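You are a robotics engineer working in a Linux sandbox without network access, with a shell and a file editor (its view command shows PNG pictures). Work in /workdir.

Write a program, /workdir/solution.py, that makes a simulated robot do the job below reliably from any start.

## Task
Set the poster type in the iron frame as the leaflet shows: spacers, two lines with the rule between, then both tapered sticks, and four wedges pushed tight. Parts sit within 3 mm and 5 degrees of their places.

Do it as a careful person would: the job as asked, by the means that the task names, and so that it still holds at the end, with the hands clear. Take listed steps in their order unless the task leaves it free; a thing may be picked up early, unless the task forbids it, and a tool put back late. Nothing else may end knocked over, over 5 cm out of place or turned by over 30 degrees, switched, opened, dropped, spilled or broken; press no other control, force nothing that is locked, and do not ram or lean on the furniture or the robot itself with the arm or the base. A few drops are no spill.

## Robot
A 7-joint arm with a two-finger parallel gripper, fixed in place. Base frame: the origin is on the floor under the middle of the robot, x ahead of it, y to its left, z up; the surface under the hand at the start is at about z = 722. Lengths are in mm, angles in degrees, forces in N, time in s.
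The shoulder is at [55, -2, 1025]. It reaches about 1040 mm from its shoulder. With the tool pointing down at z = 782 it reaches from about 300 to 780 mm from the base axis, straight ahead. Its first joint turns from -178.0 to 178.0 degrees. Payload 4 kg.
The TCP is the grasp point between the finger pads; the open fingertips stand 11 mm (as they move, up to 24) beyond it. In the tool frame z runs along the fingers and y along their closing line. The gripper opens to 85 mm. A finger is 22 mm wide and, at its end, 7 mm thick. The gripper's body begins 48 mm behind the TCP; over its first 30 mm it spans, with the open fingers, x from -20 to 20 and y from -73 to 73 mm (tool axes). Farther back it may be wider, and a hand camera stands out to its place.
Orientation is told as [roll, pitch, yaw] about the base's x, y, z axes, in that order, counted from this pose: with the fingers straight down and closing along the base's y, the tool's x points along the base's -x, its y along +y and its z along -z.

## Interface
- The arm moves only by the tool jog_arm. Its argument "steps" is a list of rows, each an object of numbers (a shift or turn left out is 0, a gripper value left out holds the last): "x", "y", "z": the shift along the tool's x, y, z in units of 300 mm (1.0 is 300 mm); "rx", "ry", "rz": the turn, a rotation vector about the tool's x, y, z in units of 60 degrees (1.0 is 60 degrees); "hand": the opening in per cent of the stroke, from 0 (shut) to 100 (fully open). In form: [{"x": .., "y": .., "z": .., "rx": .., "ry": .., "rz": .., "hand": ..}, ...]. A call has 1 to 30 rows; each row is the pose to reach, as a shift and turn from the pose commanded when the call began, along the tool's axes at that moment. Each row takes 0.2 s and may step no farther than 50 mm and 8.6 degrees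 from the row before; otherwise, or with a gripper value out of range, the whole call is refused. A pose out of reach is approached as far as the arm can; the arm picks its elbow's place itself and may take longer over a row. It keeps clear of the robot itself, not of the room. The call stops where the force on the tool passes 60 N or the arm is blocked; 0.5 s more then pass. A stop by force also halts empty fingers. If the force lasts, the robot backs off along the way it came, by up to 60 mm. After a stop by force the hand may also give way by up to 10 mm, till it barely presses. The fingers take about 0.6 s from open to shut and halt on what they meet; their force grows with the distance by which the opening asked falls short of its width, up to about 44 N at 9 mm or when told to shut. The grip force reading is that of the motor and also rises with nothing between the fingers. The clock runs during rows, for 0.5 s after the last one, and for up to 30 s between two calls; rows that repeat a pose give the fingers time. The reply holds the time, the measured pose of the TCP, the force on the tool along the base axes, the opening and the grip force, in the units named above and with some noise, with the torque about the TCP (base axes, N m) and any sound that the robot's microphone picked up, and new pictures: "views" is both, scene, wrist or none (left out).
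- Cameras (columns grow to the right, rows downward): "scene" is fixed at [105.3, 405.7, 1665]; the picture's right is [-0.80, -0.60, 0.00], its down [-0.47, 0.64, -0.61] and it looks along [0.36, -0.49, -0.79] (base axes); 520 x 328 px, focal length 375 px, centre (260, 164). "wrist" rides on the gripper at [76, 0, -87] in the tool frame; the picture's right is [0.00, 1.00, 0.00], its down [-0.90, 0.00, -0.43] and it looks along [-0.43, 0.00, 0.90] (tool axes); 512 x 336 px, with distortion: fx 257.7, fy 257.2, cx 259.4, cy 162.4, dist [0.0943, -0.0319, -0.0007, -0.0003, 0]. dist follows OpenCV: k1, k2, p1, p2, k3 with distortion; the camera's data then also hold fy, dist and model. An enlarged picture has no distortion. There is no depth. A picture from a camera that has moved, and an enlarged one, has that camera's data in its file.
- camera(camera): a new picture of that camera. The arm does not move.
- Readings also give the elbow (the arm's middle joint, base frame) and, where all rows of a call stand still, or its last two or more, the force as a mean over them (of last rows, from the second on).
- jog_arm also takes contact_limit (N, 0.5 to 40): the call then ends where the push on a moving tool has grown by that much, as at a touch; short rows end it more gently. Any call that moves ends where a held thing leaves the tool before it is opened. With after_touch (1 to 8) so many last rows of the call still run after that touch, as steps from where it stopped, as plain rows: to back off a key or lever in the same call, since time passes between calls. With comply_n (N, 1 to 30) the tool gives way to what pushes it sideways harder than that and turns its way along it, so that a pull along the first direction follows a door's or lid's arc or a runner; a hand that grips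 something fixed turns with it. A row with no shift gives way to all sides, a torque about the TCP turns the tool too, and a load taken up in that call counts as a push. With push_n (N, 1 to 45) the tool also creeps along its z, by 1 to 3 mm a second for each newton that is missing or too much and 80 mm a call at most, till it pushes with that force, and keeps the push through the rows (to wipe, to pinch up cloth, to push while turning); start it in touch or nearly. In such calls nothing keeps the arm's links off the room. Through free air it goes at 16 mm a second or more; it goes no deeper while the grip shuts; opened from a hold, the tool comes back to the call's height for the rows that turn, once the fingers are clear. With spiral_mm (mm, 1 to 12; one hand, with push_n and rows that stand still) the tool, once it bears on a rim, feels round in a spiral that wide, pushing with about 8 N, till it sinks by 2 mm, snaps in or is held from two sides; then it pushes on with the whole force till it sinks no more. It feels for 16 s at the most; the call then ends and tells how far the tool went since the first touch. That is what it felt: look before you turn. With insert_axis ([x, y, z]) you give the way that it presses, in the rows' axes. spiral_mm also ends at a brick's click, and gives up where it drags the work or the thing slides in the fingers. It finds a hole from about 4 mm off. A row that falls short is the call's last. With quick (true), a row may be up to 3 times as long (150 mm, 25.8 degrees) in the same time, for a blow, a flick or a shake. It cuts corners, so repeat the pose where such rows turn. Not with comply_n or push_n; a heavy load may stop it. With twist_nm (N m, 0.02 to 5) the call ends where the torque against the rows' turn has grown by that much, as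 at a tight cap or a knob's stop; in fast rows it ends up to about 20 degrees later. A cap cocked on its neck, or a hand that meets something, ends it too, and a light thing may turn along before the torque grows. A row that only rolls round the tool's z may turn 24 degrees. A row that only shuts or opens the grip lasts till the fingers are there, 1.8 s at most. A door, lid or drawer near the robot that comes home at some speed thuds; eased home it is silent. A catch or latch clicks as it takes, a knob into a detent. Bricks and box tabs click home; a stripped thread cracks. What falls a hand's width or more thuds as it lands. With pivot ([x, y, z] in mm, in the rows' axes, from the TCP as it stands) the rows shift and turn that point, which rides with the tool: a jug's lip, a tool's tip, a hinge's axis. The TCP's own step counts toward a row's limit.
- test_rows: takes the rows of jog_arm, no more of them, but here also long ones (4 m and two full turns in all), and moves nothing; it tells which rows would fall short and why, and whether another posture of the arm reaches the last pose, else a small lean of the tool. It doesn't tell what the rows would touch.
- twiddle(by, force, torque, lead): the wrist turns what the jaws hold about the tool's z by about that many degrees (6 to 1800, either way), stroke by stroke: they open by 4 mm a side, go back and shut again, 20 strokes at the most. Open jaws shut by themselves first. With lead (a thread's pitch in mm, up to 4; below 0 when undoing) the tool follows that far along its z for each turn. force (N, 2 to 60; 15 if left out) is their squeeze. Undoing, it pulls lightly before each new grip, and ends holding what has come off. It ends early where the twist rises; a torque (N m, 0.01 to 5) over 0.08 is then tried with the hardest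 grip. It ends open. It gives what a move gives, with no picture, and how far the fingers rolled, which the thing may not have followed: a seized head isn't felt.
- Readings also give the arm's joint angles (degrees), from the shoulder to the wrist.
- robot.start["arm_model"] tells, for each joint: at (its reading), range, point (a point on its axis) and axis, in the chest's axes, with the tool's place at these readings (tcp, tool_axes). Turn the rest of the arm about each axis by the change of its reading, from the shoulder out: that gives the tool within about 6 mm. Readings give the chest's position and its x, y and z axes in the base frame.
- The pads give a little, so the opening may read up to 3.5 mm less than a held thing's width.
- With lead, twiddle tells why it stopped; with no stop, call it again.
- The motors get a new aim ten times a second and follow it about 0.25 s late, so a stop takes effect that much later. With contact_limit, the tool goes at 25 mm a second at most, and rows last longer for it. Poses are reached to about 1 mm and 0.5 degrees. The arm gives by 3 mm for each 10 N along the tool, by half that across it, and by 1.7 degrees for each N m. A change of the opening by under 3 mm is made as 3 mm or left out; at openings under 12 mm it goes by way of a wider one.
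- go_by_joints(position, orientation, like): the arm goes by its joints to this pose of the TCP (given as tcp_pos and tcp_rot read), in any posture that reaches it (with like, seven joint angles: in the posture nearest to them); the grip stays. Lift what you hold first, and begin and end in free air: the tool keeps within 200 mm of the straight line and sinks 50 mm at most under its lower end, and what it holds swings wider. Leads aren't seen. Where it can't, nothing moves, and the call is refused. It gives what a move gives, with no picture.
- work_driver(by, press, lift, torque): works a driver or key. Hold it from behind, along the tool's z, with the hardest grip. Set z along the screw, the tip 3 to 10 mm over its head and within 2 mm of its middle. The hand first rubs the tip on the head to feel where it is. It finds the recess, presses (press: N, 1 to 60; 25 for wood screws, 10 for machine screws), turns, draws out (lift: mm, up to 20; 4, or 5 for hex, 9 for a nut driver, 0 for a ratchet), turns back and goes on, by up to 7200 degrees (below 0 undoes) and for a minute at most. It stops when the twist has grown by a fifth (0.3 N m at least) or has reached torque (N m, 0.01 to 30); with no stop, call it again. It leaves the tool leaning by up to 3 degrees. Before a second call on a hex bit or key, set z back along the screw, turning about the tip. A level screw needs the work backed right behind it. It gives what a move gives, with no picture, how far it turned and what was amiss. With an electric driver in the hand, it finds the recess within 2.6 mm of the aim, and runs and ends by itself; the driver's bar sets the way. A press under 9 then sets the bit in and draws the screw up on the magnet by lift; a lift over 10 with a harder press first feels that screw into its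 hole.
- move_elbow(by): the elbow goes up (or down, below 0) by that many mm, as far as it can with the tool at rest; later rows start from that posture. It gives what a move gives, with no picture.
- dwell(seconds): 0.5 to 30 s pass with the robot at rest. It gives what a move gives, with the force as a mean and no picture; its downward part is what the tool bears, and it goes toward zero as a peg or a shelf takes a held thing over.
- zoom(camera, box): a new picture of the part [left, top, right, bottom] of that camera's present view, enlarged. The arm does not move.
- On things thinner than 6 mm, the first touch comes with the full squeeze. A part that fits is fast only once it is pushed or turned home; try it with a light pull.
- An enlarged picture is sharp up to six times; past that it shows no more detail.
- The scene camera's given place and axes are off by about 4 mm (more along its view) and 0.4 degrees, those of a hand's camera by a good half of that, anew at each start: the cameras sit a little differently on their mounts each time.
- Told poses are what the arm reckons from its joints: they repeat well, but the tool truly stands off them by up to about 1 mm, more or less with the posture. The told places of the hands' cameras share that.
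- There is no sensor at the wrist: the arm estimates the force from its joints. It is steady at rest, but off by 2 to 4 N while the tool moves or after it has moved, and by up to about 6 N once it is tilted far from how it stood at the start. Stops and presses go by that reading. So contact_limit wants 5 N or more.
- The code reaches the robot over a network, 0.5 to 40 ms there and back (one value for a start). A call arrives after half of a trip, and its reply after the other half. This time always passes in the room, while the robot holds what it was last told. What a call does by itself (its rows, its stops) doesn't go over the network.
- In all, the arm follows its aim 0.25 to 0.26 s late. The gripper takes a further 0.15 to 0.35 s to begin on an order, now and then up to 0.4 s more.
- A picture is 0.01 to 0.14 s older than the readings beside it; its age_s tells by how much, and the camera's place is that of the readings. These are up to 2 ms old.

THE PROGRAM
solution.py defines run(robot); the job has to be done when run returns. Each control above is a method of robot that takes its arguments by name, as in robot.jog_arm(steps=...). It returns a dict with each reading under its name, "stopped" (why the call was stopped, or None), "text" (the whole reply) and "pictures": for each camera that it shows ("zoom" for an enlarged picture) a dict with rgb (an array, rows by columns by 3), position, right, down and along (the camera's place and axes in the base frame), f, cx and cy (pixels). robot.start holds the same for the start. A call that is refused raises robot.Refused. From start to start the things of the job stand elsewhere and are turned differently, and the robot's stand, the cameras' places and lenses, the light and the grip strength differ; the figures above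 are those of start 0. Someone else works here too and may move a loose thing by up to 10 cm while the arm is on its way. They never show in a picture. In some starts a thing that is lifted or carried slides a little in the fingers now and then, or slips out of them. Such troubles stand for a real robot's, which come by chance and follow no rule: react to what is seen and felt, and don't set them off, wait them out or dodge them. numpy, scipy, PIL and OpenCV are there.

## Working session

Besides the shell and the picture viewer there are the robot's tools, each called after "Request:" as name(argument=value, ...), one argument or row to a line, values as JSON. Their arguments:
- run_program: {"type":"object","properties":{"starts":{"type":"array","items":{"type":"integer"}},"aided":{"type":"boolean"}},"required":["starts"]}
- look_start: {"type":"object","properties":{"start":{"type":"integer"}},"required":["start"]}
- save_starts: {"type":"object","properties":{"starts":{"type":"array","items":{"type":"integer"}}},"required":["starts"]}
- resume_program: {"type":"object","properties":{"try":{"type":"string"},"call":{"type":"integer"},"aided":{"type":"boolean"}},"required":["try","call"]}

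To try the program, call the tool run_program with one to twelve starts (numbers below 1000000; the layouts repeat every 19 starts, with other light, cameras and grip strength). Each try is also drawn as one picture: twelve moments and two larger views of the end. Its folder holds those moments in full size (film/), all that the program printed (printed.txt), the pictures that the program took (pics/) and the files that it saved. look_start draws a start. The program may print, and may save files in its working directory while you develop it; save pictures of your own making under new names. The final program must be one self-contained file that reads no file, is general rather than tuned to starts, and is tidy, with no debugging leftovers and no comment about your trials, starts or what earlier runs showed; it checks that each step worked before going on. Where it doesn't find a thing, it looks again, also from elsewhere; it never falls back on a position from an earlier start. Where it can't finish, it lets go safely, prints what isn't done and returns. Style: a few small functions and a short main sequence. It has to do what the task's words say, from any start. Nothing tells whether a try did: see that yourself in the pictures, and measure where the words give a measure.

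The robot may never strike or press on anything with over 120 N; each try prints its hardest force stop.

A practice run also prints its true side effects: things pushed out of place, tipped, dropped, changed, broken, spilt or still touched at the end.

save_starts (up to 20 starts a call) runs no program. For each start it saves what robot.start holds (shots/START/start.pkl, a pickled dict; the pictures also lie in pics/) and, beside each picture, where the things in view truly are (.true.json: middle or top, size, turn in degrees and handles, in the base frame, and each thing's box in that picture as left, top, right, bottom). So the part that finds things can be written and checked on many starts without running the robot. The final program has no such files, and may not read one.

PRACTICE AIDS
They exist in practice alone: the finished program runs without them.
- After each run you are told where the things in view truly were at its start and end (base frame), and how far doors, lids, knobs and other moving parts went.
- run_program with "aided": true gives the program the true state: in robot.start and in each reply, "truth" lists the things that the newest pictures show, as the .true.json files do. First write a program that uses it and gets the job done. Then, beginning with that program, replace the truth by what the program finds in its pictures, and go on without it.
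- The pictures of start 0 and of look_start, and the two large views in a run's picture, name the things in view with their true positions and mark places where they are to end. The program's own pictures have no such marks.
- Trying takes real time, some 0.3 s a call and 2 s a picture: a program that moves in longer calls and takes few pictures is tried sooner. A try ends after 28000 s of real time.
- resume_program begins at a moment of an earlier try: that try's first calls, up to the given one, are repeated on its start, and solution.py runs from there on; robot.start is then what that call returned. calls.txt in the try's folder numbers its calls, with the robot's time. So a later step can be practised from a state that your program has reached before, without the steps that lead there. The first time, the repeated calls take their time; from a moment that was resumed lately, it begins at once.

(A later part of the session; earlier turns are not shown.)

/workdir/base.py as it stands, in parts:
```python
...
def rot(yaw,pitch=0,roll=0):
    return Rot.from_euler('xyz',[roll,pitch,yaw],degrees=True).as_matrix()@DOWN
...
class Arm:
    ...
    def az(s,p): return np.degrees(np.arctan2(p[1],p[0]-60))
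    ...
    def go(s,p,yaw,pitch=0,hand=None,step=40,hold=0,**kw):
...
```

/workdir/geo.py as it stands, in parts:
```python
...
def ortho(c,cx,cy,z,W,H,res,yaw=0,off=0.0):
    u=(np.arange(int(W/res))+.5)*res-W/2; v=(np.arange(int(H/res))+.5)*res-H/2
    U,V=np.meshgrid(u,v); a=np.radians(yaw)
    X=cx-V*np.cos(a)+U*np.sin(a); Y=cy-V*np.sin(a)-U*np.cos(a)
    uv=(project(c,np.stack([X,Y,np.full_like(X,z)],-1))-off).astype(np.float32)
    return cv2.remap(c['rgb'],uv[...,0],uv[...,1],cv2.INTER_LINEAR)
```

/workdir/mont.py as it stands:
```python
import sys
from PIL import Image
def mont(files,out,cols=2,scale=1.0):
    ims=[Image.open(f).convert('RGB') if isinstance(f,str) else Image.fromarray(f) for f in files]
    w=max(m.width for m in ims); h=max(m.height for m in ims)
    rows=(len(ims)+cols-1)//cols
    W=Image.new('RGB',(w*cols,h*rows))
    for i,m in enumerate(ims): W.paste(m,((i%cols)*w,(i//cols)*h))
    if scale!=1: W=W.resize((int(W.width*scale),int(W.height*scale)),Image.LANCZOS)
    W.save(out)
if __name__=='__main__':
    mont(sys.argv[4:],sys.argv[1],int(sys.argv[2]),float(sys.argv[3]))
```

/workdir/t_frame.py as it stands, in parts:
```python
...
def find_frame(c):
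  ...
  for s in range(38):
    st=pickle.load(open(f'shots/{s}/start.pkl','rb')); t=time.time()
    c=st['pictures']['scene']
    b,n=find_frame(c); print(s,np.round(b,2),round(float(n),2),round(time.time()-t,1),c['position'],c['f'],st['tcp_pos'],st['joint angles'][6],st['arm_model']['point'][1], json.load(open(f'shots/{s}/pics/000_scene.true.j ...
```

```bash
cd /workdir; cat > t_leaf.py <<'E'
import numpy as np,pickle,cv2,json
from geo import *
from mont import mont
from t_frame import find_frame
ims=[];F={}
for s in range(19):
    a=pickle.load(open(f'shots/{s}/start.pkl','rb'))['pictures']['scene'];b=pickle.load(open(f'shots/{s+19}/start.pkl','rb'))['pictures']['scene']
    fa,_=find_frame(a); fb,_=find_frame(b); F[s]=((fa[1]+fb[1])/2,(fa[2]+fb[2])/2,fa[3]-90)
    c,f=(a,fa) if a['along'][2]<b['along'][2] else (b,fb)
    o=ortho(c,f[1],f[2],722,1300,900,3.4,f[3]-90)
    cv2.drawMarker(o,(o.shape[1]//2,o.shape[0]//2),(255,0,0)); cv2.putText(o,str(s),(5,20),0,.7,(255,255,0),2)
    ims.append(o)
    t=json.load(open(f'shots/{s}/pics/000_scene.true.json'))['things']
    ph=np.radians(F[s][2]); 
    print(s,F[s],' '.join('%s(%d,%d,%d)'%(q['name'].replace('letter ','')[:2],(q['centre'][0]-F[s][0])*np.sin(ph)-(q['centre'][1]-F[s][1])*np.cos(ph),(q['centre'][0]-F[s][0])*np.cos(ph)+(q['centre'][1]-F[s][1])*np.sin(ph),(q['yaw']-F[s][2]+180)%360-180) for q in t))
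pickle.dump(F,open('F.pkl','wb'))
mont(ims,'v/a.png',4)
E
python3 t_leaf.py
```

```text
0 (np.float64(510.0), np.float64(-160.0), 0) lo(234,134,-95) sh(-31,-143,92) c (-334,45,-90) l (95,-214,-16) a (-281,-118,-137) y (-218,-13,147) am(-366,237,-106) i (-292,-224,136) n (-484,63,29) k (-206,276,40) br(295,62,-89) ta(273,9,-100) ta(235,-63,98) wi(167,-189,-9) wi(229,-149,-22) na(296,-149,-13)
1 (np.float64(504.0), np.float64(-156.0), 0) lo(262,95,-89) sh(-187,-81,-153) c (-297,57,-87) l (-224,51,-35) a (-32,-178,-87) y (-304,-82,-169) am(-311,-189,-28) i (-441,63,-2) n (-410,151,135) k (-446,-23,-164) br(248,57,-84) ta(259,6,-88) ta(290,-61,95) wi(181,-144,37) wi(255,-135,28) na(316,-150,8)
2 (np.float64(508.0), np.float64(346.0), 45) lo(230,144,-91) sh(-21,-199,-79) c (-157,-204,-134) l (-294,97,143) a (-250,4,73) y (-301,237,53) am(-343,-151,-38) i (-391,-52,2) n (-243,-115,17) k (-516,14,3) br(231,72,-94) ta(229,12,-78) ta(296,-62,97) wi(144,-168,32) wi(237,-140,-24) na(352,9,-32)
3 (np.float64(386.0), np.float64(390.0), 45) lo(268,97,-90) sh(-265,-134,-95) c (-461,99,-11) l (-373,-175,-78) a (-106,-180,101) y (-408,225,-121) am(-294,-44,116) i (-255,110,-5) n (66,-182,34) k (-339,46,47) br(241,62,-84) ta(267,11,-88) ta(291,-49,93) wi(201,-180,178) wi(260,-188,-11) na(316,-151,20)
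4 (np.float64(506.0), np.float64(-110.0), 0) lo(221,134,-97) sh(-145,-146,90) c (-39,-209,31) l (-457,-8,-63) a (41,-169,58) y (-215,-10,101) am(-311,82,-99) i (-407,207,-74) n (-319,258,130) k (-322,-135,40) br(273,69,-90) ta(303,14,-85) ta(240,-50,92) wi(188,-157,-20) wi(248,-169,9) na(316,-162,9)
5 (np.float64(504.0), np.float64(-14.0), 0) lo(277,103,-87) sh(-293,-115,-120) c (-349,57,148) l (-342,-211,164) a (-124,-219,-142) y (11,-179,94) am(-424,-143,83) i (-498,90,141) n (-266,-3,-125) k (-263,-212,-122) br(230,62,-86) ta(236,8,-94) ta(241,-54,86) wi(119,-205,2) wi(199,-135,-13) na(274,-138,27)
6 (np.float64(428.0), np.float64(350.0), 45) lo(275,122,-102) sh(-68,-161,79) c (-275,-55,123) l (-441,-154,-61) a (-224,-173,-148) y (-350,-130,106) am(-212,62,-179) i (-272,197,87) n (-398,43,175) k (-309,84,-81) br(270,55,-91) ta(294,7,-84) ta(244,-60,87) wi(80,-206,-167) wi(253,-126,-22) na(296,-211,-23)
7 (np.float64(506.0), np.float64(-66.0), 0) lo(285,99,-89) sh(-78,-175,-54) c (-238,10,-143) l (-440,24,-89) a (-356,-141,-174) y (-277,-76,-121) am(-272,170,134) i (-406,238,37) n (-223,-210,-23) k (-354,165,42) br(238,51,-96) ta(249,4,-88) ta(276,-57,83) wi(134,-177,3) wi(223,-159,-18) na(293,-194,18)
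8 (np.float64(396.0), np.float64(378.0), 45) lo(301,113,-88) sh(-141,-123,-103) c (-292,88,-68) l (-195,119,172) a (-65,-191,-132) y (-255,-18,122) am(-467,-105,-176) i (-456,103,-38) n (-343,-93,145) k (-258,-188,149) br(251,55,-86) ta(251,12,-88) ta(277,-62,90) wi(70,-194,134) wi(171,-152,9) na(298,-207,-10)
9 (np.float64(506.0), np.float64(0.0), 0) lo(258,109,-88) sh(-213,-171,-76) c (-111,-171,-18) l (-322,-183,43) a (-391,-23,-137) y (-321,88,-17) am(-405,-120,-49) i (-547,17,160) n (-218,-54,-58) k (-238,255,99) br(301,68,-93) ta(315,11,-80) ta(265,-56,88) wi(87,-158,-35) wi(231,-148,2) na(286,-147,10)
10 (np.float64(502.0), np.float64(278.0), 45) lo(263,180,-58) sh(-258,-131,-89) c (-369,118,89) l (-55,-173,-127) a (-533,60,44) y (-270,-30,-127) am(-409,-95,-40) i (-183,-219,163) n (103,-165,107) k (-190,7,177) br(245,70,-90) ta(270,14,-92) ta(263,-60,97) wi(188,-128,7) wi(195,-204,-3) na(283,-163,-18)
11 (np.float64(506.0), np.float64(-110.0), 0) lo(299,118,-91) sh(-233,-124,-100) c (-486,9,89) l (-341,151,-44) a (-436,137,-166) y (-209,-51,171) am(-217,-196,-103) i (-409,-63,-39) n (-368,-145,173) k (-259,36,-161) br(300,63,-85) ta(283,3,-89) ta(242,-53,88) wi(182,-201,-15) wi(186,-114,-32) na(273,-123,2)
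12 (np.float64(464.0), np.float64(324.0), 45) lo(284,125,-91) sh(-154,-202,-120) c (-374,114,-159) l (-195,7,163) a (-55,-173,44) y (-432,-111,176) am(-253,-64,78) i (-324,-50,179) n (-301,-185,13) k (-296,121,13) br(280,63,-92) ta(254,12,-86) ta(299,-62,81) wi(82,-164,8) wi(211,-187,22) na(284,-202,4)
13 (np.float64(398.0), np.float64(454.0), 45) lo(258,124,-80) sh(-188,-148,-27) c (-357,-74,-25) l (-210,147,-22) a (-241,-34,99) y (-471,91,166) am(-309,96,-22) i (-437,-123,-20) n (-45,-185,112) k (-301,-157,-112) br(289,55,-84) ta(263,1,-92) ta(281,-66,88) wi(156,-184,23) wi(241,-130,-28) na(314,-166,27)
14 (np.float64(498.0), np.float64(354.0), 45) lo(265,115,-84) sh(-279,-71,-89) c (-496,-42,-136) l (41,-213,-173) a (-197,62,83) y (-348,146,-75) am(-396,-31,173) i (-453,182,-64) n (-101,-190,-113) k (-276,-183,178) br(256,67,-80) ta(265,10,-94) ta(284,-65,96) wi(180,-156,10) wi(241,-161,11) na(296,-218,10)
15 (np.float64(502.0), np.float64(-12.0), 0) lo(282,104,-91) sh(-242,-23,-85) c (-387,72,172) l (-170,169,-50) a (-203,49,-28) y (-504,-77,-101) am(-389,180,56) i (-407,-131,-173) n (-50,-169,-136) k (-322,-92,54) br(278,53,-88) ta(234,11,-88) ta(285,-53,79) wi(45,-211,0) wi(232,-179,-20) na(238,-120,92)
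16 (np.float64(466.0), np.float64(390.0), 45) lo(267,113,-97) sh(-117,-192,-126) c (-289,55,93) l (-380,-97,53) a (-200,-13,-129) y (-270,248,16) am(-360,156,96) i (-221,-137,-152) n (-444,-172,-73) k (-372,-9,-178) br(264,69,-90) ta(289,16,-79) ta(261,-55,88) wi(171,-174,-43) wi(260,-178,1) na(305,-137,3)
17 (np.float64(510.0), np.float64(50.0), 0) lo(313,121,-64) sh(-188,-149,51) c (-282,-52,-7) l (-376,16,2) a (-281,119,-70) y (-365,239,87) am(-452,83,-79) i (-347,-215,166) n (-26,-171,-146) k (-356,-124,169) br(261,52,-93) ta(295,7,-92) ta(274,-65,88) wi(137,-166,28) wi(261,-175,-38) na(320,-120,96)
18 (np.float64(420.0), np.float64(428.0), 45) lo(299,111,-107) sh(-200,-84,-80) c (-203,-202,-14) l (-297,-13,-73) a (-292,-147,-178) y (-9,-188,-148) am(-190,75,-172) i (-271,263,178) n (-454,40,174) k (-369,-206,175) br(282,59,-90) ta(279,3,-90) ta(304,-53,90) wi(173,-140,-7) wi(183,-207,-13) na(247,-132,10)
```

View /workdir/v/a.png

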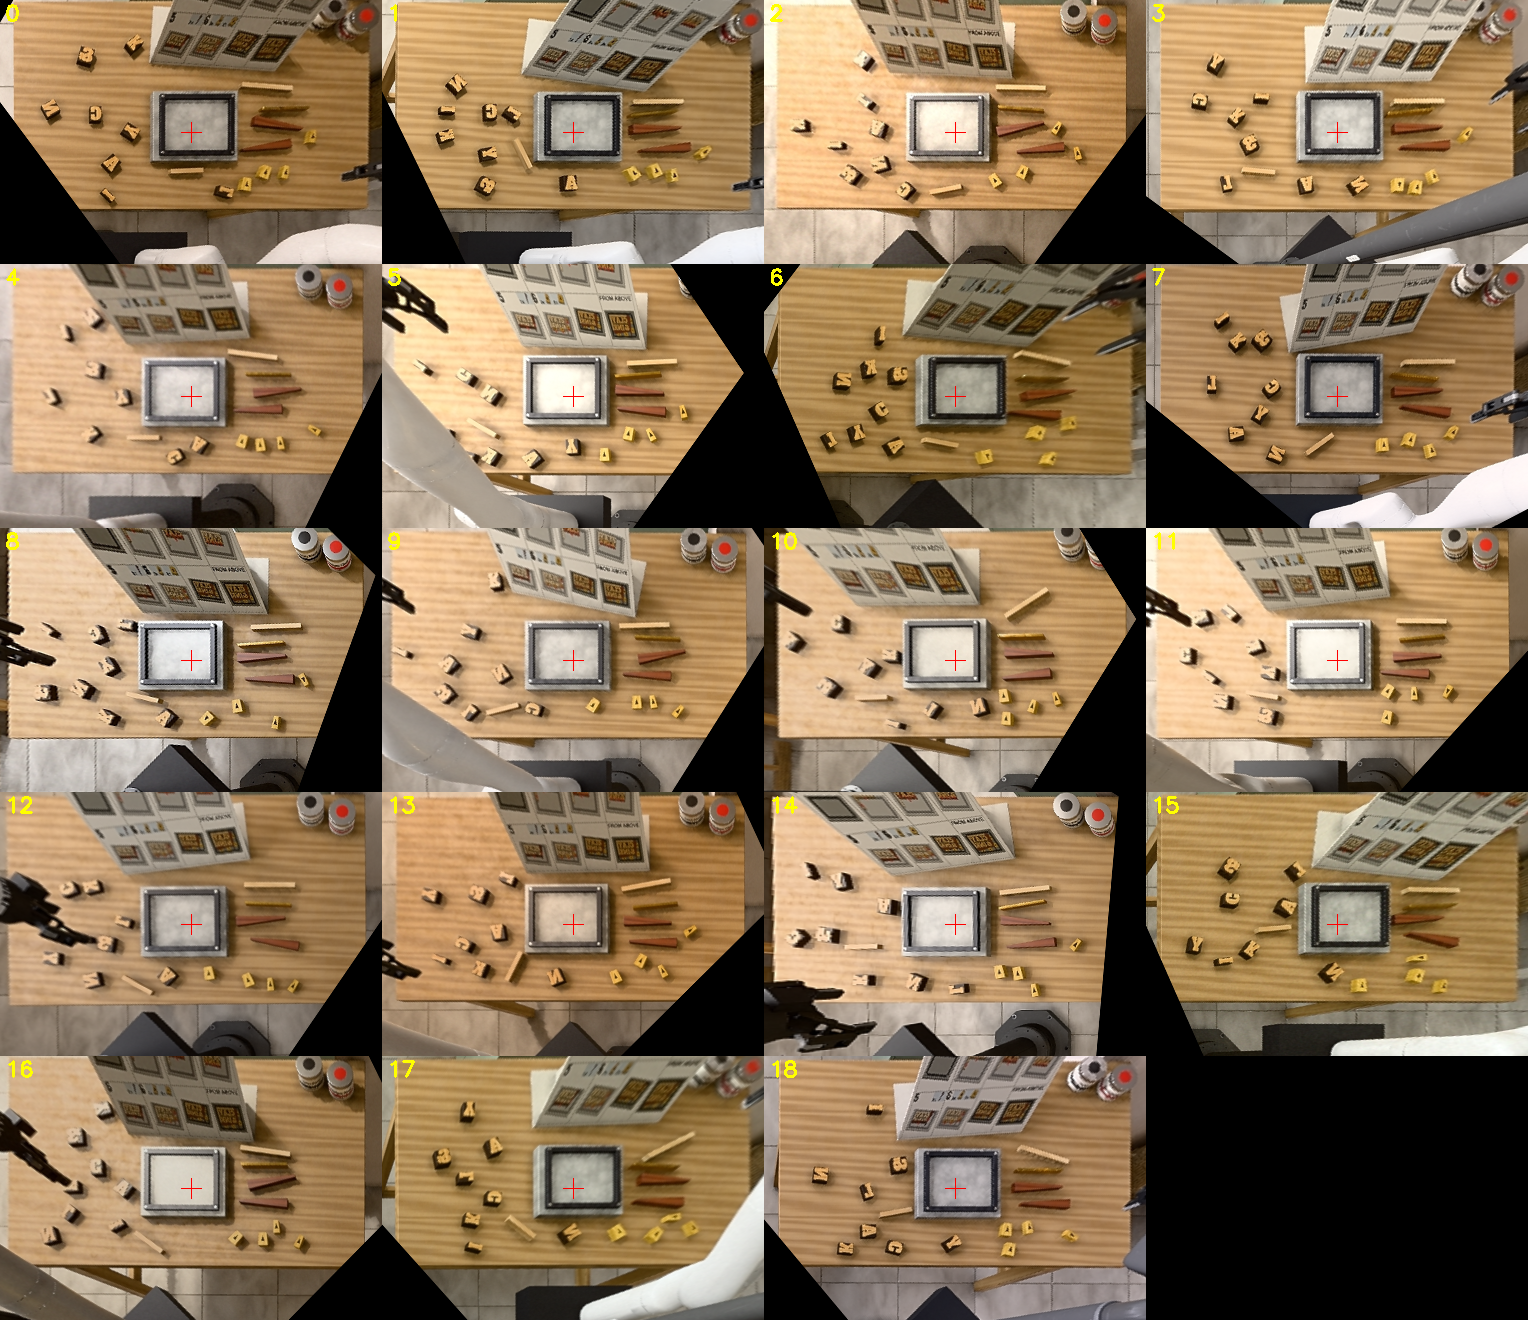

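```bash
cd /workdir; cat > exp1.py <<'E'
def run(robot):
    A=Arm(robot); keep=[]
    (sc,cx,cy,yaw),_=find_frame(robot.start['pictures']['scene'])
    phi=yaw-90; a=np.radians(phi); F=np.array([np.cos(a),np.sin(a),0]); Rr=np.array([np.sin(a),-np.cos(a),0]); C=np.array([cx,cy,0.])
    def at(r,f,z): return C+r*Rr+f*F+[0,0,z]
    def shot(tag,p,yaw,**kw):
        r=A.go(p,yaw,views='wrist',hold=1,**kw); keep.append((tag,r)); print(tag,r['tcp_pos'],r['tcp_rot'],r['joint angles'],r['elbow'],r['stopped'],[k for k in r if 'reach' in k])
    A.go(at(0,-20,1010),phi+180)
    for y,d,h in ((180,F,90),(270,-Rr,112),(90,Rr,112)):
        shot('high',at(0,0,1000)+d*40,phi+y)
        shot('low',at(0,0,830)+d*(h-30),phi+y)
        shot('low',at(0,0,830)+d*(-h-30),phi+y)
    A.go(at(0,0,1000),phi+90)
    for r in (404,184,-36,-256,-476): shot('over',at(r,20,1000),phi+90)
    todo=[t for t in robot.start['truth']['things']] if isinstance(robot.start['truth'],dict) else list(robot.start['truth'])
    while todo:
        t=min(todo,key=lambda t:np.linalg.norm(np.array(t['centre'][:2])-A.p[:2])); todo.remove(t)
        p=np.array(t['centre'][:2]+[815.]); y=t['yaw']+(90 if 'wedge' in t['name'] else 0)
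        if (p-C)@F>130 and abs((p-C)@Rr)<290:
            y=max((y,y+180),key=lambda y:(rot(y)[:,0]@(p-at(0,280,0))))
            if 'spacer' not in t['name']: p[2]=1010
        else: y=min((y,y+180),key=lambda y:abs((y-A.az(p))%360-180))
        if A.p[2]>900: A.go([p[0],p[1],A.p[2]],y)
        if p[2]>900: A.go([A.p[0],A.p[1],p[2]],A.r['tcp_rot'][2])
        shot(t['name'],p,y)
    pickle.dump(dict(keep=keep,start=robot.start,frame=(cx,cy,phi)),open('keep.pkl','wb'))
E
(cat base.py geo.py; sed -n '/^def topview/,/^if __name/p' t_frame.py | head -n -1; cat exp1.py) > solution.py
```

```text
(no output)
```

Request:
run_program(
  starts=[0,20,2,22,5,6,7,27,10,11,33,15],
  aided=true,
)

```text
start 0: the program ran to its end; ended at 93 s after 37 calls; force stops 0; side effects: none; picture: runs/009_start0/film.png
truly, at the start (base frame, mm): long spacer middle [644.0, -394.0, 731.0], turned -95.0 degrees; short spacer middle [367.0, -129.0, 731.0], turned 92.0 degrees; letter c block middle [555.0, 174.0, 734.0], turned -90.0 degrees; letter l block middle [296.0, -255.0, 734.0], turned -16.0 degrees; letter a block middle [392.0, 121.0, 734.0], turned -137.0 degrees; letter y block middle [497.0, 58.0, 734.0], turned 147.0 degrees; ampersand block middle [747.0, 206.0, 734.0], turned -106.0 degrees; letter i block middle [286.0, 132.0, 734.0], turned 136.0 degrees; letter n block middle [573.0, 324.0, 734.0], turned 29.0 degrees; letter k block middle [786.0, 46.0, 734.0], turned 40.0 degrees; brass rule middle [572.0, -455.0, 734.0], turned -89.0 degrees; tapered stick middle [519.0, -433.0, 731.0], turned -100.0 degrees; tapered stick middle [447.0, -395.0, 731.0], turned 98.0 degrees; wide wedge middle [321.0, -327.0, 731.0], turned -9.0 degrees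; wide wedge middle [361.0, -389.0, 731.0], turned -22.0 degrees; narrow wedge middle [361.0, -456.0, 731.0], turned -13.0 degrees
truly, at the end (base frame, mm): long spacer middle [644.0, -394.0, 731.0], turned -95.0 degrees; letter c block middle [555.0, 174.0, 734.0], turned -90.0 degrees; letter l block middle [296.0, -255.0, 734.0], turned -16.0 degrees; letter a block middle [392.0, 121.0, 734.0], turned -137.0 degrees; letter y block middle [497.0, 58.0, 734.0], turned 147.0 degrees; ampersand block middle [747.0, 206.0, 734.0], turned -106.0 degrees; letter i block middle [286.0, 132.0, 734.0], turned 136.0 degrees; letter n block middle [573.0, 324.0, 734.0], turned 29.0 degrees; letter k block middle [786.0, 46.0, 734.0], turned 40.0 degrees; brass rule middle [572.0, -455.0, 734.0], turned -89.0 degrees; tapered stick middle [519.0, -433.0, 731.0], turned -100.0 degrees; tapered stick middle [447.0, -395.0, 731.0], turned 98.0 degrees; wide wedge middle [321.0, -327.0, 731.0], turned -9.0 degrees; wide wedge middle [361.0, -389.0, 731.0], turned -22.0 degrees; narrow wedge middle [361.0, -456.0, 731.0], turned -13.0 degrees; narrow wedge middle [479.0, -545.0, 731.0], turned -8.0 degrees
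540.2, -115.3, 1000.0] [0.2, 0.0, 89.9] [-23.8, 28.5, -16.4, 78.7, 8.1, 74.1, -83.1] [240.0, -85.3, 1395.1] None []
over [540.4, 104.3, 999.9] [-0.2, -0.1, 90.1] [0.5, 28.2, -18.7, 79.5, 9.1, 73.5, -109.6] [257.0, -4.2, 1395.7] None []
over [539.9, 323.6, 999.6] [0.0, 0.1, 90.0] [25.9, 40.7, -17.8, 57.6, 11.6, 83.2, -130.9] [308.1, 114.2, 1345.0] None []
letter n block [573.3, 325.0, 814.8] [0.0, 0.1, -151.1] [15.1, 58.8, -39.2, 66.2, 36.2, 66.5, -25.3] [407.0, 86.7, 1245.9] None []
letter c block [555.4, 174.3, 815.5] [-0.2, 0.1, -89.8] [-8.9, 56.0, -53.6, 86.4, 48.3, 62.9, 34.7] [401.2, -61.1, 1264.0] None []
letter y block [496.2, 57.5, 814.8] [-0.2, 0.3, 146.8] [-9.7, 38.0, -25.3, 105.6, 23.6, 41.3, -62.1] [313.1, -49.0, 1357.9] None []
letter a block [392.4, 121.1, 815.2] [0.0, 0.1, -137.1] [-12.0, 36.4, -44.7, 121.0, 41.5, 39.0, -18.2] [299.2, -58.2, 1366.0] None []
letter i block [286.1, 131.6, 815.9] [0.0, 0.0, 136.1] [14.6, 22.2, -19.2, 137.7, 19.1, 22.4, -94.2] [213.1, 34.0, 1415.0] None []
short spacer [366.2, -127.9, 815.0] [0.1, 0.0, 92.3] [-31.8, 26.9, -11.9, 125.7, 11.5, 28.4, -76.6] [217.9, -105.1, 1401.0] None []
letter l block [296.0, -254.8, 815.0] [0.0, 0.1, 163.7] [-71.9, 32.1, -33.4, 122.5, 31.5, 33.9, -0.5] [122.0, -212.1, 1383.0] None []
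wide wedge [320.9, -327.4, 814.6] [0.5, 0.1, 80.9] [-57.9, 34.0, -9.4, 109.5, 9.3, 37.5, -56.5] [180.0, -202.0, 1374.0] None []
wide wedge [361.4, -388.1, 815.2] [-0.2, 0.0, 68.0] [-56.9, 40.2, -7.0, 95.2, 6.2, 44.8, -64.9] [204.1, -230.0, 1347.1] None []
narrow wedge [360.0, -456.7, 814.7] [0.0, -0.1, 76.8] [-61.8, 46.1, -8.7, 82.5, 7.8, 52.0, -52.3] [198.0, -269.2, 1317.0] None []
tapered stick [446.1, -395.0, 815.3] [0.1, -0.1, 98.1] [-53.9, 47.4, -14.6, 80.9, 13.4, 53.5, -46.1] [237.0, -253.1, 1310.9] None []
tapered stick [520.0, -433.3, 814.4] [-0.1, -0.1, 80.1] [-47.3, 56.4, -9.0, 59.6, 8.1, 64.5, -61.1] [293.0, -261.3, 1258.1] None []
brass rule [571.5, -453.6, 815.0] [0.0, 0.0, 90.9] [-44.7, 65.1, -10.2, 40.1, 9.6, 75.3, -51.2] [327.1, -271.9, 1203.0] None []
long spacer [644.1, -394.2, 814.5] [0.0, 0.0, 85.0] [-35.9, 69.8, -8.1, 29.2, 7.7, 81.2, -63.1] [376.1, -235.7, 1170.9] None []
letter k block [740.3, -82.2, 986.4] [0.3, 0.3, -179.5] [-5.8, 67.1, 49.3, 1.9, -48.4, 111.3, 8.0] [447.0, -46.9, 1184.1] None ['out of reach, approached as far as the arm can']
ampersand block [747.5, 207.2, 815.4] [-0.2, 0.1, -105.8] [23.8, 75.8, 51.3, 20.2, -49.4, 91.3, 66.1] [437.9, 157.8, 1122.9] None []

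start 20: the program ran to its end; ended at 80 s after 35 calls; force stops 0; side effects: none; picture: runs/009_start20/film.png
truly, at the start (base frame, mm): long spacer middle [599.0, -419.0, 731.0], turned -89.0 degrees; short spacer middle [423.0, 31.0, 731.0], turned -153.0 degrees; letter c block middle [561.0, 141.0, 734.0], turned -87.0 degrees; letter l block middle [555.0, 68.0, 734.0], turned -35.0 degrees; letter a block middle [326.0, -124.0, 734.0], turned -87.0 degrees; letter y block middle [423.0, 147.0, 734.0], turned -169.0 degrees; ampersand block middle [315.0, 155.0, 734.0], turned -28.0 degrees; letter i block middle [567.0, 285.0, 734.0], turned -2.0 degrees; letter n block middle [655.0, 253.0, 734.0], turned 135.0 degrees; letter k block middle [481.0, 290.0, 734.0], turned -164.0 degrees; brass rule middle [561.0, -404.0, 734.0], turned -84.0 degrees; tapered stick middle [510.0, -415.0, 731.0], turned -88.0 degrees; tapered stick middle [443.0, -447.0, 731.0], turned 95.0 degrees; wide wedge middle [360.0, -337.0, 731.0], turned 37.0 degrees; wide wedge middle [369.0, -411.0, 731.0], turned 28.0 degrees; narrow wedge middle [354.0, -472.0, 731.0], turned 8.0 degrees
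truly, at the end (base frame, mm): long spacer middle [599.0, -419.0, 731.0], turned -89.0 degrees; short spacer middle [423.0, 31.0, 731.0], turned -153.0 degrees; letter c block middle [561.0, 141.0, 734.0], turned -87.0 degrees; letter l block middle [555.0, 68.0, 734.0], turned -35.0 degrees; letter a block middle [326.0, -124.0, 734.0], turned -87.0 degrees; letter y block middle [423.0, 147.0, 734.0], turned -169.0 degrees; ampersand block middle [315.0, 155.0, 734.0], turned -28.0 degrees; letter i block middle [567.0, 285.0, 734.0], turned -2.0 degrees; letter n block middle [655.0, 253.0, 734.0], turned 135.0 degrees; letter k block middle [481.0, 290.0, 734.0], turned -164.0 degrees; brass rule middle [561.0, -404.0, 734.0], turned -84.0 degrees; tapered stick middle [510.0, -415.0, 731.0], turned -88.0 degrees; tapered stick middle [443.0, -447.0, 731.0], turned 95.0 degrees; wide wedge middle [360.0, -337.0, 731.0], turned 37.0 degrees; wide wedge middle [369.0, -411.0, 731.0], turned 28.0 degrees; narrow wedge middle [354.0, -472.0, 731.0], turned 8.0 degrees
 57.3, -12.0, 83.8, -46.4] [300.9, -132.1, 1344.0] None []
over [531.4, -123.9, 1000.1] [0.2, 0.1, 90.1] [-3.3, 26.8, 18.2, 81.0, -8.3, 73.7, -67.9] [251.0, -17.0, 1399.9] None []
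over [532.0, 95.0, 1001.3] [0.0, -0.4, 90.1] [20.5, 25.6, 14.6, 82.3, -6.9, 72.9, -95.1] [234.0, 58.9, 1403.9] None []
over [531.4, 316.6, 998.5] [-0.3, 0.3, 90.0] [40.1, 37.7, 12.7, 61.8, -7.4, 81.1, -118.9] [261.0, 162.1, 1357.1] None []
letter i block [567.2, 285.2, 815.1] [0.1, 0.0, 178.2] [26.5, 49.8, -5.3, 73.8, 5.0, 56.7, -34.6] [350.1, 139.0, 1297.2] None []
letter k block [481.7, 291.0, 815.0] [0.1, 0.1, -164.4] [28.6, 42.5, -9.6, 90.6, 9.0, 47.6, -26.2] [310.8, 130.9, 1335.9] None []
letter y block [423.1, 147.0, 815.1] [-0.3, 0.1, -168.8] [13.8, 31.6, -10.8, 115.1, 9.7, 34.0, -19.9] [274.9, 46.8, 1383.8] None []
ampersand block [315.2, 154.4, 815.0] [0.0, 0.2, 152.0] [32.2, 23.4, 1.4, 132.1, -1.0, 24.3, -58.1] [205.0, 85.1, 1411.2] None []
short spacer [422.4, 30.9, 814.6] [0.1, -0.3, -152.9] [-6.8, 30.1, -15.7, 119.6, 15.0, 32.4, 7.4] [267.9, -29.9, 1390.1] None []
letter l block [555.4, 68.1, 815.1] [0.0, -0.3, 144.7] [8.9, 40.8, 2.2, 93.3, -2.3, 46.2, -40.9] [331.9, 37.1, 1343.0] None []
letter c block [560.6, 140.6, 814.7] [0.4, 0.0, -86.7] [-2.6, 47.2, -31.5, 88.6, 29.2, 52.2, 54.6] [366.0, -20.2, 1313.1] None []
letter n block [655.4, 252.7, 814.6] [0.2, 0.0, 134.8] [24.0, 58.3, 2.8, 54.5, -2.5, 67.5, -66.7] [389.1, 140.9, 1246.2] None []
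letter a block [325.5, -123.6, 814.3] [-0.1, 0.0, 93.0] [-16.3, 23.2, 11.3, 133.3, -10.9, 24.2, -50.3] [219.2, -52.0, 1411.1] None []
wide wedge [360.4, -337.9, 814.8] [0.0, -0.2, 126.9] [-48.6, 36.4, -0.1, 103.2, 0.0, 40.7, -4.6] [221.1, -190.9, 1363.8] None []
wide wedge [369.5, -410.6, 814.7] [0.1, -0.1, 118.2] [-51.5, 42.2, 2.6, 90.3, -2.3, 47.7, -6.8] [231.9, -225.0, 1336.2] None []
narrow wedge [353.9, -472.1, 815.9] [-0.4, 0.2, 97.8] [-53.9, 46.3, 7.9, 81.2, -7.6, 52.7, -18.2] [235.0, -249.8, 1315.1] None []
tapered stick [443.0, -446.7, 813.7] [0.1, 0.0, 95.1] [-44.6, 50.5, 9.7, 72.5, -8.7, 57.8, -29.5] [288.0, -232.1, 1291.8] None []
tapered stick [510.4, -414.7, 815.1] [0.0, -0.1, 92.0] [-37.7, 53.4, 10.9, 65.8, -10.0, 61.8, -39.0] [324.0, -211.2, 1275.2] None []
brass rule [560.3, -404.3, 814.8] [0.4, 0.1, 96.1] [-34.6, 57.7, 10.6, 56.1, -9.3, 67.1, -39.9] [350.1, -206.9, 1247.9] None []
long spacer [599.1, -419.4, 815.3] [-0.3, -0.2, 91.1] [-34.7, 64.3, 11.5, 41.3, -11.2, 75.1, -46.3] [368.9, -220.1, 1205.9] None []

start 2: the program ran to its end; ended at 46 s after 34 calls; force stops 0; side effects: none; picture: runs/009_start2/film.png
truly, at the start (base frame, mm): long spacer middle [773.0, 285.0, 731.0], turned -46.0 degrees; short spacer middle [352.0, 220.0, 731.0], turned -34.0 degrees; letter c block middle [252.0, 313.0, 734.0], turned -89.0 degrees; letter l block middle [369.0, 623.0, 734.0], turned -172.0 degrees; letter a block middle [334.0, 526.0, 734.0], turned 118.0 degrees; letter y block middle [463.0, 727.0, 734.0], turned 98.0 degrees; ampersand block middle [158.0, 482.0, 734.0], turned 7.0 degrees; letter i block middle [194.0, 586.0, 734.0], turned 47.0 degrees; letter n block middle [254.0, 436.0, 734.0], turned 62.0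 degrees; letter k block middle [153.0, 722.0, 734.0], turned 48.0 degrees; brass rule middle [723.0, 234.0, 734.0], turned -49.0 degrees; tapered stick middle [679.0, 192.0, 731.0], turned -33.0 degrees; tapered stick middle [674.0, 92.0, 731.0], turned 142.0 degrees; wide wedge middle [491.0, 125.0, 731.0], turned 77.0 degrees; wide wedge middle [577.0, 79.0, 731.0], turned 21.0 degrees; narrow wedge middle [764.0, 103.0, 731.0], turned 13.0 degrees
truly, at the end (base frame, mm): long spacer middle [773.0, 285.0, 731.0], turned -46.0 degrees; short spacer middle [352.0, 220.0, 731.0], turned -34.0 degrees; letter c block middle [252.0, 313.0, 734.0], turned -89.0 degrees; letter l block middle [369.0, 623.0, 734.0], turned -172.0 degrees; letter a block middle [334.0, 526.0, 734.0], turned 118.0 degrees; letter y block middle [463.0, 727.0, 734.0], turned 98.0 degrees; ampersand block middle [158.0, 482.0, 734.0], turned 7.0 degrees; letter i block middle [194.0, 586.0, 734.0], turned 47.0 degrees; letter n block middle [254.0, 436.0, 734.0], turned 62.0 degrees; letter k block middle [153.0, 722.0, 734.0], turned 48.0 degrees; brass rule middle [723.0, 234.0, 734.0], turned -49.0 degrees; tapered stick middle [679.0, 192.0, 731.0], turned -33.0 degrees; wide wedge middle [491.0, 125.0, 731.0], turned 77.0 degrees; wide wedge middle [577.0, 79.0, 731.0], turned 21.0 degrees
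.9, 1130.0] None []
brass rule [691.9, 204.2, 815.2] [-0.1, 0.0, 142.3] [175.3, -80.8, 92.8, 50.4, 81.2, 93.6, -83.5] [473.9, -22.1, 1098.0] None ['out of reach, approached as far as the arm can']
tapered stick [673.8, 91.5, 814.9] [0.0, -0.2, 142.0] [159.9, -79.9, 92.2, 64.6, 79.7, 92.3, -82.6] [451.9, -131.1, 1105.1] None []
narrow wedge [763.8, 103.0, 814.5] [-0.3, -0.1, 103.0] [175.3, -81.4, 97.0, 27.9, 79.8, 94.1, -100.0] [475.1, -22.1, 1094.0] None []
long spacer [763.7, 103.0, 814.5] [-0.4, -0.1, 103.1] [175.1, -81.4, 96.9, 28.2, 79.8, 93.9, -100.1] [475.0, -22.9, 1094.2] None ['out of reach, approached as far as the arm can']
wide wedge [576.7, 78.9, 815.2] [0.0, 0.1, 111.1] [150.1, -77.4, 90.7, 90.1, 77.5, 89.3, -128.9] [421.0, -194.0, 1122.0] None []
wide wedge [491.5, 125.5, 815.6] [0.1, -0.3, 167.0] [152.2, -79.1, 85.4, 105.3, 78.0, 91.6, -91.1] [429.9, -181.8, 1110.0] None []
short spacer [351.6, 220.5, 814.5] [-0.1, 0.5, 146.0] [167.8, -72.9, 87.3, 121.8, 74.3, 83.6, -143.1] [454.0, -74.0, 1155.1] None []
letter c block [312.1, 258.3, 815.2] [-0.3, 0.2, -162.4] [175.3, -68.6, 90.8, 122.8, 72.4, 77.7, -98.5] [448.9, -20.1, 1184.1] None ['out of reach, approached as far as the arm can']
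letter n block [312.6, 259.8, 815.3] [-0.4, 0.1, -162.5] [175.4, -68.7, 90.8, 122.5, 72.4, 77.7, -98.5] [448.8, -19.2, 1183.9] None ['out of reach, approached as far as the arm can']
letter a block [314.2, 261.8, 815.4] [-0.9, 0.4, -161.5] [175.2, -68.9, 90.6, 122.5, 72.8, 77.6, -97.4] [450.0, -21.1, 1182.1] None ['out of reach, approached as far as the arm can']
ampersand block [314.0, 261.9, 816.2] [-0.8, 0.4, -161.5] [175.2, -68.8, 90.5, 122.4, 72.6, 77.6, -97.3] [449.9, -20.9, 1182.9] None ['out of reach, approached as far as the arm can']
letter i block [314.8, 263.3, 816.3] [-0.8, 0.4, -162.0] [175.4, -68.8, 90.7, 122.1, 72.6, 77.6, -97.7] [449.9, -19.9, 1182.8] None ['out of reach, approached as far as the arm can']
letter l block [316.8, 264.5, 817.2] [-0.8, 0.4, -162.0] [175.4, -68.0, 91.3, 121.7, 72.2, 76.8, -97.0] [448.0, -18.9, 1188.0] None ['out of reach, approached as far as the arm can']
letter y block [318.1, 266.4, 817.1] [-1.2, 0.7, -162.0] [175.3, -64.8, 94.4, 121.6, 71.0, 72.5, -95.3] [438.2, -19.1, 1208.7] None ['out of reach, approached as far as the arm can']
letter k block [317.9, 266.6, 817.0] [-1.3, 0.6, -162.0] [175.3, -64.9, 94.4, 121.6, 71.0, 72.5, -95.3] [438.2, -19.1, 1208.7] None ['out of reach, approached as far as the arm can']

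start 22: the program ran to its end; ended at 74 s after 34 calls; force stops 0; side effects: none; picture: runs/009_start22/film.png
truly, at the start (base frame, mm): long spacer middle [645.0, 268.0, 731.0], turned -45.0 degrees; short spacer middle [103.0, 483.0, 731.0], turned -50.0 degrees; letter c block middle [130.0, 787.0, 734.0], turned 34.0 degrees; letter l block middle [-2.0, 530.0, 734.0], turned -33.0 degrees; letter a block middle [183.0, 338.0, 734.0], turned 145.0 degrees; letter y block middle [257.0, 838.0, 734.0], turned -76.0 degrees; ampersand block middle [146.0, 567.0, 734.0], turned 161.0 degrees; letter i block middle [283.0, 649.0, 734.0], turned 40.0 degrees; letter n block middle [304.0, 214.0, 734.0], turned 79.0 degrees; letter k block middle [180.0, 663.0, 734.0], turned 92.0 degrees; brass rule middle [601.0, 264.0, 734.0], turned -39.0 degrees; tapered stick middle [583.0, 209.0, 731.0], turned -43.0 degrees; tapered stick middle [557.0, 148.0, 731.0], turned 138.0 degrees; wide wedge middle [401.0, 119.0, 731.0], turned -137.0 degrees; wide wedge middle [437.0, 72.0, 731.0], turned 34.0 degrees; narrow wedge middle [503.0, 58.0, 731.0], turned 65.0 degrees
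truly, at the end (base frame, mm): long spacer middle [645.0, 268.0, 731.0], turned -45.0 degrees; short spacer middle [103.0, 483.0, 731.0], turned -50.0 degrees; letter c block middle [130.0, 787.0, 734.0], turned 34.0 degrees; letter l block middle [-2.0, 530.0, 734.0], turned -33.0 degrees; letter a block middle [183.0, 338.0, 734.0], turned 145.0 degrees; letter y block middle [257.0, 838.0, 734.0], turned -76.0 degrees; ampersand block middle [146.0, 567.0, 734.0], turned 161.0 degrees; letter i block middle [283.0, 649.0, 734.0], turned 40.0 degrees; letter n block middle [304.0, 214.0, 734.0], turned 79.0 degrees; letter k block middle [180.0, 663.0, 734.0], turned 92.0 degrees; brass rule middle [601.0, 264.0, 734.0], turned -39.0 degrees; tapered stick middle [583.0, 209.0, 731.0], turned -43.0 degrees; tapered stick middle [557.0, 148.0, 731.0], turned 138.0 degrees; wide wedge middle [401.0, 119.0, 731.0], turned -137.0 degrees; wide wedge middle [437.0, 72.0, 731.0], turned 34.0 degrees; narrow wedge middle [503.0, 58.0, 731.0], turned 65.0 degrees
8, 244.2, 1361.2] None []
over [216.9, 587.0, 1000.9] [-0.3, -0.2, 135.1] [90.3, 46.8, 40.7, 50.4, -28.5, 90.3, -105.0] [65.1, 309.0, 1309.9] None []
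over [129.3, 674.8, 1000.3] [0.0, -0.2, 134.9] [84.7, 65.9, 35.7, 2.0, -35.5, 112.3, -128.6] [101.9, 382.9, 1193.0] None ['out of reach, approached as far as the arm can']
letter k block [180.3, 662.9, 815.1] [0.3, 0.0, -88.1] [89.0, 63.8, 28.3, 45.6, -25.8, 75.1, 23.4] [73.1, 378.9, 1207.9] None []
ampersand block [145.5, 566.8, 815.3] [0.1, 0.2, -18.8] [87.6, 48.5, 11.9, 76.8, -11.0, 55.7, 87.8] [79.0, 315.9, 1302.9] None []
short spacer [103.3, 483.6, 815.2] [0.1, -0.1, -50.2] [98.0, 40.2, 20.6, 97.1, -18.2, 45.9, 60.7] [28.2, 272.0, 1345.0] None []
letter l block [-2.5, 529.8, 815.1] [-0.2, -0.2, -33.1] [106.5, 44.8, 17.0, 86.1, -15.1, 51.7, 62.2] [-19.1, 287.1, 1322.0] None []
letter a block [183.6, 338.8, 814.2] [-0.1, 0.2, -34.6] [81.0, 28.8, 15.4, 121.4, -14.6, 31.5, 90.5] [98.0, 200.9, 1393.0] None []
letter n block [303.7, 213.5, 814.8] [-0.1, 0.2, -101.0] [64.9, 27.7, 32.0, 128.5, -29.3, 30.8, 68.7] [149.9, 176.8, 1396.0] None []
wide wedge [400.5, 117.9, 815.4] [0.2, 0.3, 132.8] [62.7, 43.1, 65.2, 122.4, -53.0, 50.4, -12.0] [201.9, 254.9, 1328.0] None []
wide wedge [436.4, 72.0, 814.6] [-0.1, -0.2, 123.8] [52.8, 45.4, 64.9, 118.3, -53.7, 53.4, -13.6] [251.0, 236.0, 1315.9] None []
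narrow wedge [502.9, 58.4, 814.6] [0.0, 0.2, 155.1] [42.5, 46.6, 56.2, 106.1, -47.8, 54.5, 10.8] [293.9, 203.0, 1310.3] None []
tapered stick [557.2, 148.0, 815.8] [0.1, -0.2, 138.0] [48.5, 54.8, 59.3, 90.5, -50.8, 65.2, -19.0] [296.1, 253.8, 1263.0] None []
tapered stick [582.6, 209.2, 815.1] [0.0, 0.1, 137.1] [50.8, 59.0, 59.5, 80.4, -51.8, 69.9, -28.9] [295.9, 276.1, 1236.9] None []
brass rule [601.7, 263.5, 814.9] [-0.1, 0.0, 140.8] [50.9, 61.8, 57.5, 70.0, -50.9, 73.4, -34.3] [302.0, 284.1, 1219.1] None []
long spacer [644.9, 268.4, 814.5] [0.0, 0.0, 135.0] [45.7, 66.4, 58.5, 57.4, -52.7, 79.1, -43.7] [337.0, 271.0, 1187.9] None []
letter i block [282.0, 648.1, 815.1] [0.1, -0.1, -139.9] [83.4, 68.4, 44.8, 40.5, -41.4, 81.6, -15.8] [112.0, 389.0, 1175.1] None []
letter y block [275.3, 697.3, 815.4] [-0.1, 0.3, -123.1] [73.6, 80.9, 41.6, 2.0, -41.4, 97.3, -15.4] [183.8, 396.9, 1087.1] None ['out of reach, approached as far as the arm can']
letter c block [265.6, 702.0, 815.8] [-0.2, 0.5, -124.5] [74.2, 81.0, 41.5, 1.4, -41.4, 97.3, -17.8] [180.2, 399.1, 1085.9] None ['out of reach, approached as far as the arm can']

start 5: the program ran to its end; ended at 79 s after 35 calls; force stops 0; side effects: none; picture: runs/009_start5/film.png
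truly, at the start (base frame, mm): long spacer middle [607.0, -291.0, 731.0], turned -87.0 degrees; short spacer middle [389.0, 279.0, 731.0], turned -120.0 degrees; letter c block middle [561.0, 335.0, 734.0], turned 148.0 degrees; letter l block middle [293.0, 328.0, 734.0], turned 164.0 degrees; letter a block middle [285.0, 110.0, 734.0], turned -142.0 degrees; letter y block middle [325.0, -25.0, 734.0], turned 94.0 degrees; ampersand block middle [361.0, 410.0, 734.0], turned 83.0 degrees; letter i block middle [594.0, 484.0, 734.0], turned 141.0 degrees; letter n block middle [501.0, 252.0, 734.0], turned -125.0 degrees; letter k block middle [292.0, 249.0, 734.0], turned -122.0 degrees; brass rule middle [566.0, -244.0, 734.0], turned -86.0 degrees; tapered stick middle [512.0, -250.0, 731.0], turned -94.0 degrees; tapered stick middle [450.0, -255.0, 731.0], turned 86.0 degrees; wide wedge middle [299.0, -133.0, 731.0], turned 2.0 degrees; wide wedge middle [369.0, -213.0, 731.0], turned -13.0 degrees; narrow wedge middle [366.0, -288.0, 731.0], turned 27.0 degrees
truly, at the end (base frame, mm): long spacer middle [607.0, -291.0, 731.0], turned -87.0 degrees; letter a block middle [285.0, 110.0, 734.0], turned -142.0 degrees; letter y block middle [325.0, -25.0, 734.0], turned 94.0 degrees; ampersand block middle [361.0, 410.0, 734.0], turned 83.0 degrees; letter i block middle [594.0, 484.0, 734.0], turned 141.0 degrees; brass rule middle [566.0, -244.0, 734.0], turned -86.0 degrees; tapered stick middle [512.0, -250.0, 731.0], turned -94.0 degrees; tapered stick middle [450.0, -255.0, 731.0], turned 86.0 degrees; wide wedge middle [299.0, -133.0, 731.0], turned 2.0 degrees; wide wedge middle [369.0, -213.0, 731.0], turned -13.0 degrees; narrow wedge middle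 [366.0, -288.0, 731.0], turned 27.0 degrees; narrow wedge middle [443.0, -395.0, 731.0], turned 13.0 degrees; leaflet middle [762.0, -60.0, 855.0], turned -92.0 degrees; ink tin middle [872.0, -423.0, 748.0], turned -81.0 degrees
 2.3, 76.2, -1.1, 74.8, -64.8] [245.9, -83.7, 1392.0] None []
over [523.9, 11.5, 1000.8] [0.1, 0.1, 90.0] [1.1, 23.4, -0.3, 85.4, 0.2, 71.3, -91.4] [227.1, -2.0, 1411.0] None []
over [523.6, 232.7, 1000.4] [-0.1, -0.2, 89.9] [23.8, 30.6, -4.5, 73.8, 2.2, 75.5, -118.3] [257.9, 81.1, 1387.1] None []
over [524.1, 452.0, 999.9] [0.0, 0.0, 90.0] [43.5, 52.9, -2.3, 31.7, 1.9, 95.5, -134.8] [307.1, 227.1, 1279.1] None []
letter i block [594.0, 483.0, 815.1] [0.1, 0.1, 141.2] [41.6, 75.1, -3.8, 16.7, 3.8, 88.4, -81.5] [368.0, 266.0, 1133.8] None []
letter c block [561.1, 335.7, 815.2] [0.0, 0.0, 148.0] [30.1, 52.5, -7.4, 68.1, 6.7, 59.8, -70.0] [350.9, 161.8, 1281.9] None []
letter n block [500.8, 252.5, 814.2] [0.2, 0.3, -125.3] [11.8, 45.6, -29.9, 91.4, 27.7, 50.2, 2.5] [353.0, 55.0, 1321.0] None []
short spacer [388.7, 278.3, 814.9] [-0.4, -0.1, -119.6] [19.2, 38.8, -30.8, 106.7, 28.0, 42.4, -5.1] [309.1, 79.9, 1355.1] None []
letter k block [291.8, 249.4, 814.8] [0.2, -0.1, -122.2] [25.6, 30.4, -28.9, 123.7, 27.7, 32.3, -17.2] [252.0, 84.9, 1389.2] None []
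letter l block [292.9, 328.4, 815.1] [-0.1, 0.0, 163.9] [48.2, 32.4, -8.7, 112.9, 8.0, 35.2, -78.2] [213.8, 164.0, 1381.0] None []
ampersand block [361.2, 409.4, 815.3] [0.0, -0.1, -97.0] [32.9, 47.4, -35.4, 90.5, 32.4, 52.9, 3.4] [321.2, 160.8, 1312.1] None []
letter a block [285.4, 109.9, 815.0] [-0.1, 0.0, -141.9] [6.4, 22.3, -24.1, 139.4, 24.1, 21.9, -13.3] [216.9, 11.9, 1415.2] None []
letter y block [325.4, -24.6, 814.7] [-0.1, -0.1, 94.2] [0.9, 21.1, 8.3, 137.8, -8.4, 21.4, -71.2] [212.0, -2.9, 1416.8] None []
wide wedge [298.2, -133.3, 814.9] [0.2, 0.2, 92.0] [-22.6, 21.6, 8.3, 136.5, -7.5, 22.3, -50.8] [202.1, -65.0, 1415.9] None []
wide wedge [369.3, -213.2, 815.4] [0.0, -0.1, 76.9] [-26.7, 29.7, 11.1, 118.5, -10.2, 32.7, -58.2] [244.9, -99.0, 1390.0] None []
narrow wedge [366.1, -287.7, 814.9] [0.1, -0.1, 116.9] [-43.3, 33.4, 0.1, 109.7, 0.0, 37.0, -19.8] [225.0, -162.9, 1375.9] None []
tapered stick [449.2, -255.6, 816.0] [-0.2, 0.1, 86.0] [-27.0, 37.3, 9.7, 101.2, -8.8, 42.1, -52.7] [286.0, -121.0, 1359.1] None []
tapered stick [512.5, -250.0, 814.5] [-0.1, 0.1, 86.0] [-22.7, 42.5, 10.4, 90.2, -9.4, 48.0, -57.2] [321.0, -114.9, 1333.9] None []
brass rule [565.7, -244.2, 815.0] [0.1, -0.1, 94.1] [-21.9, 47.2, 7.3, 79.3, -6.6, 54.1, -55.1] [345.0, -120.9, 1310.0] None []
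long spacer [606.9, -290.9, 815.2] [0.0, 0.0, 92.9] [-24.5, 54.2, 7.9, 63.7, -7.3, 62.6, -54.5] [369.0, -146.9, 1270.0] None []

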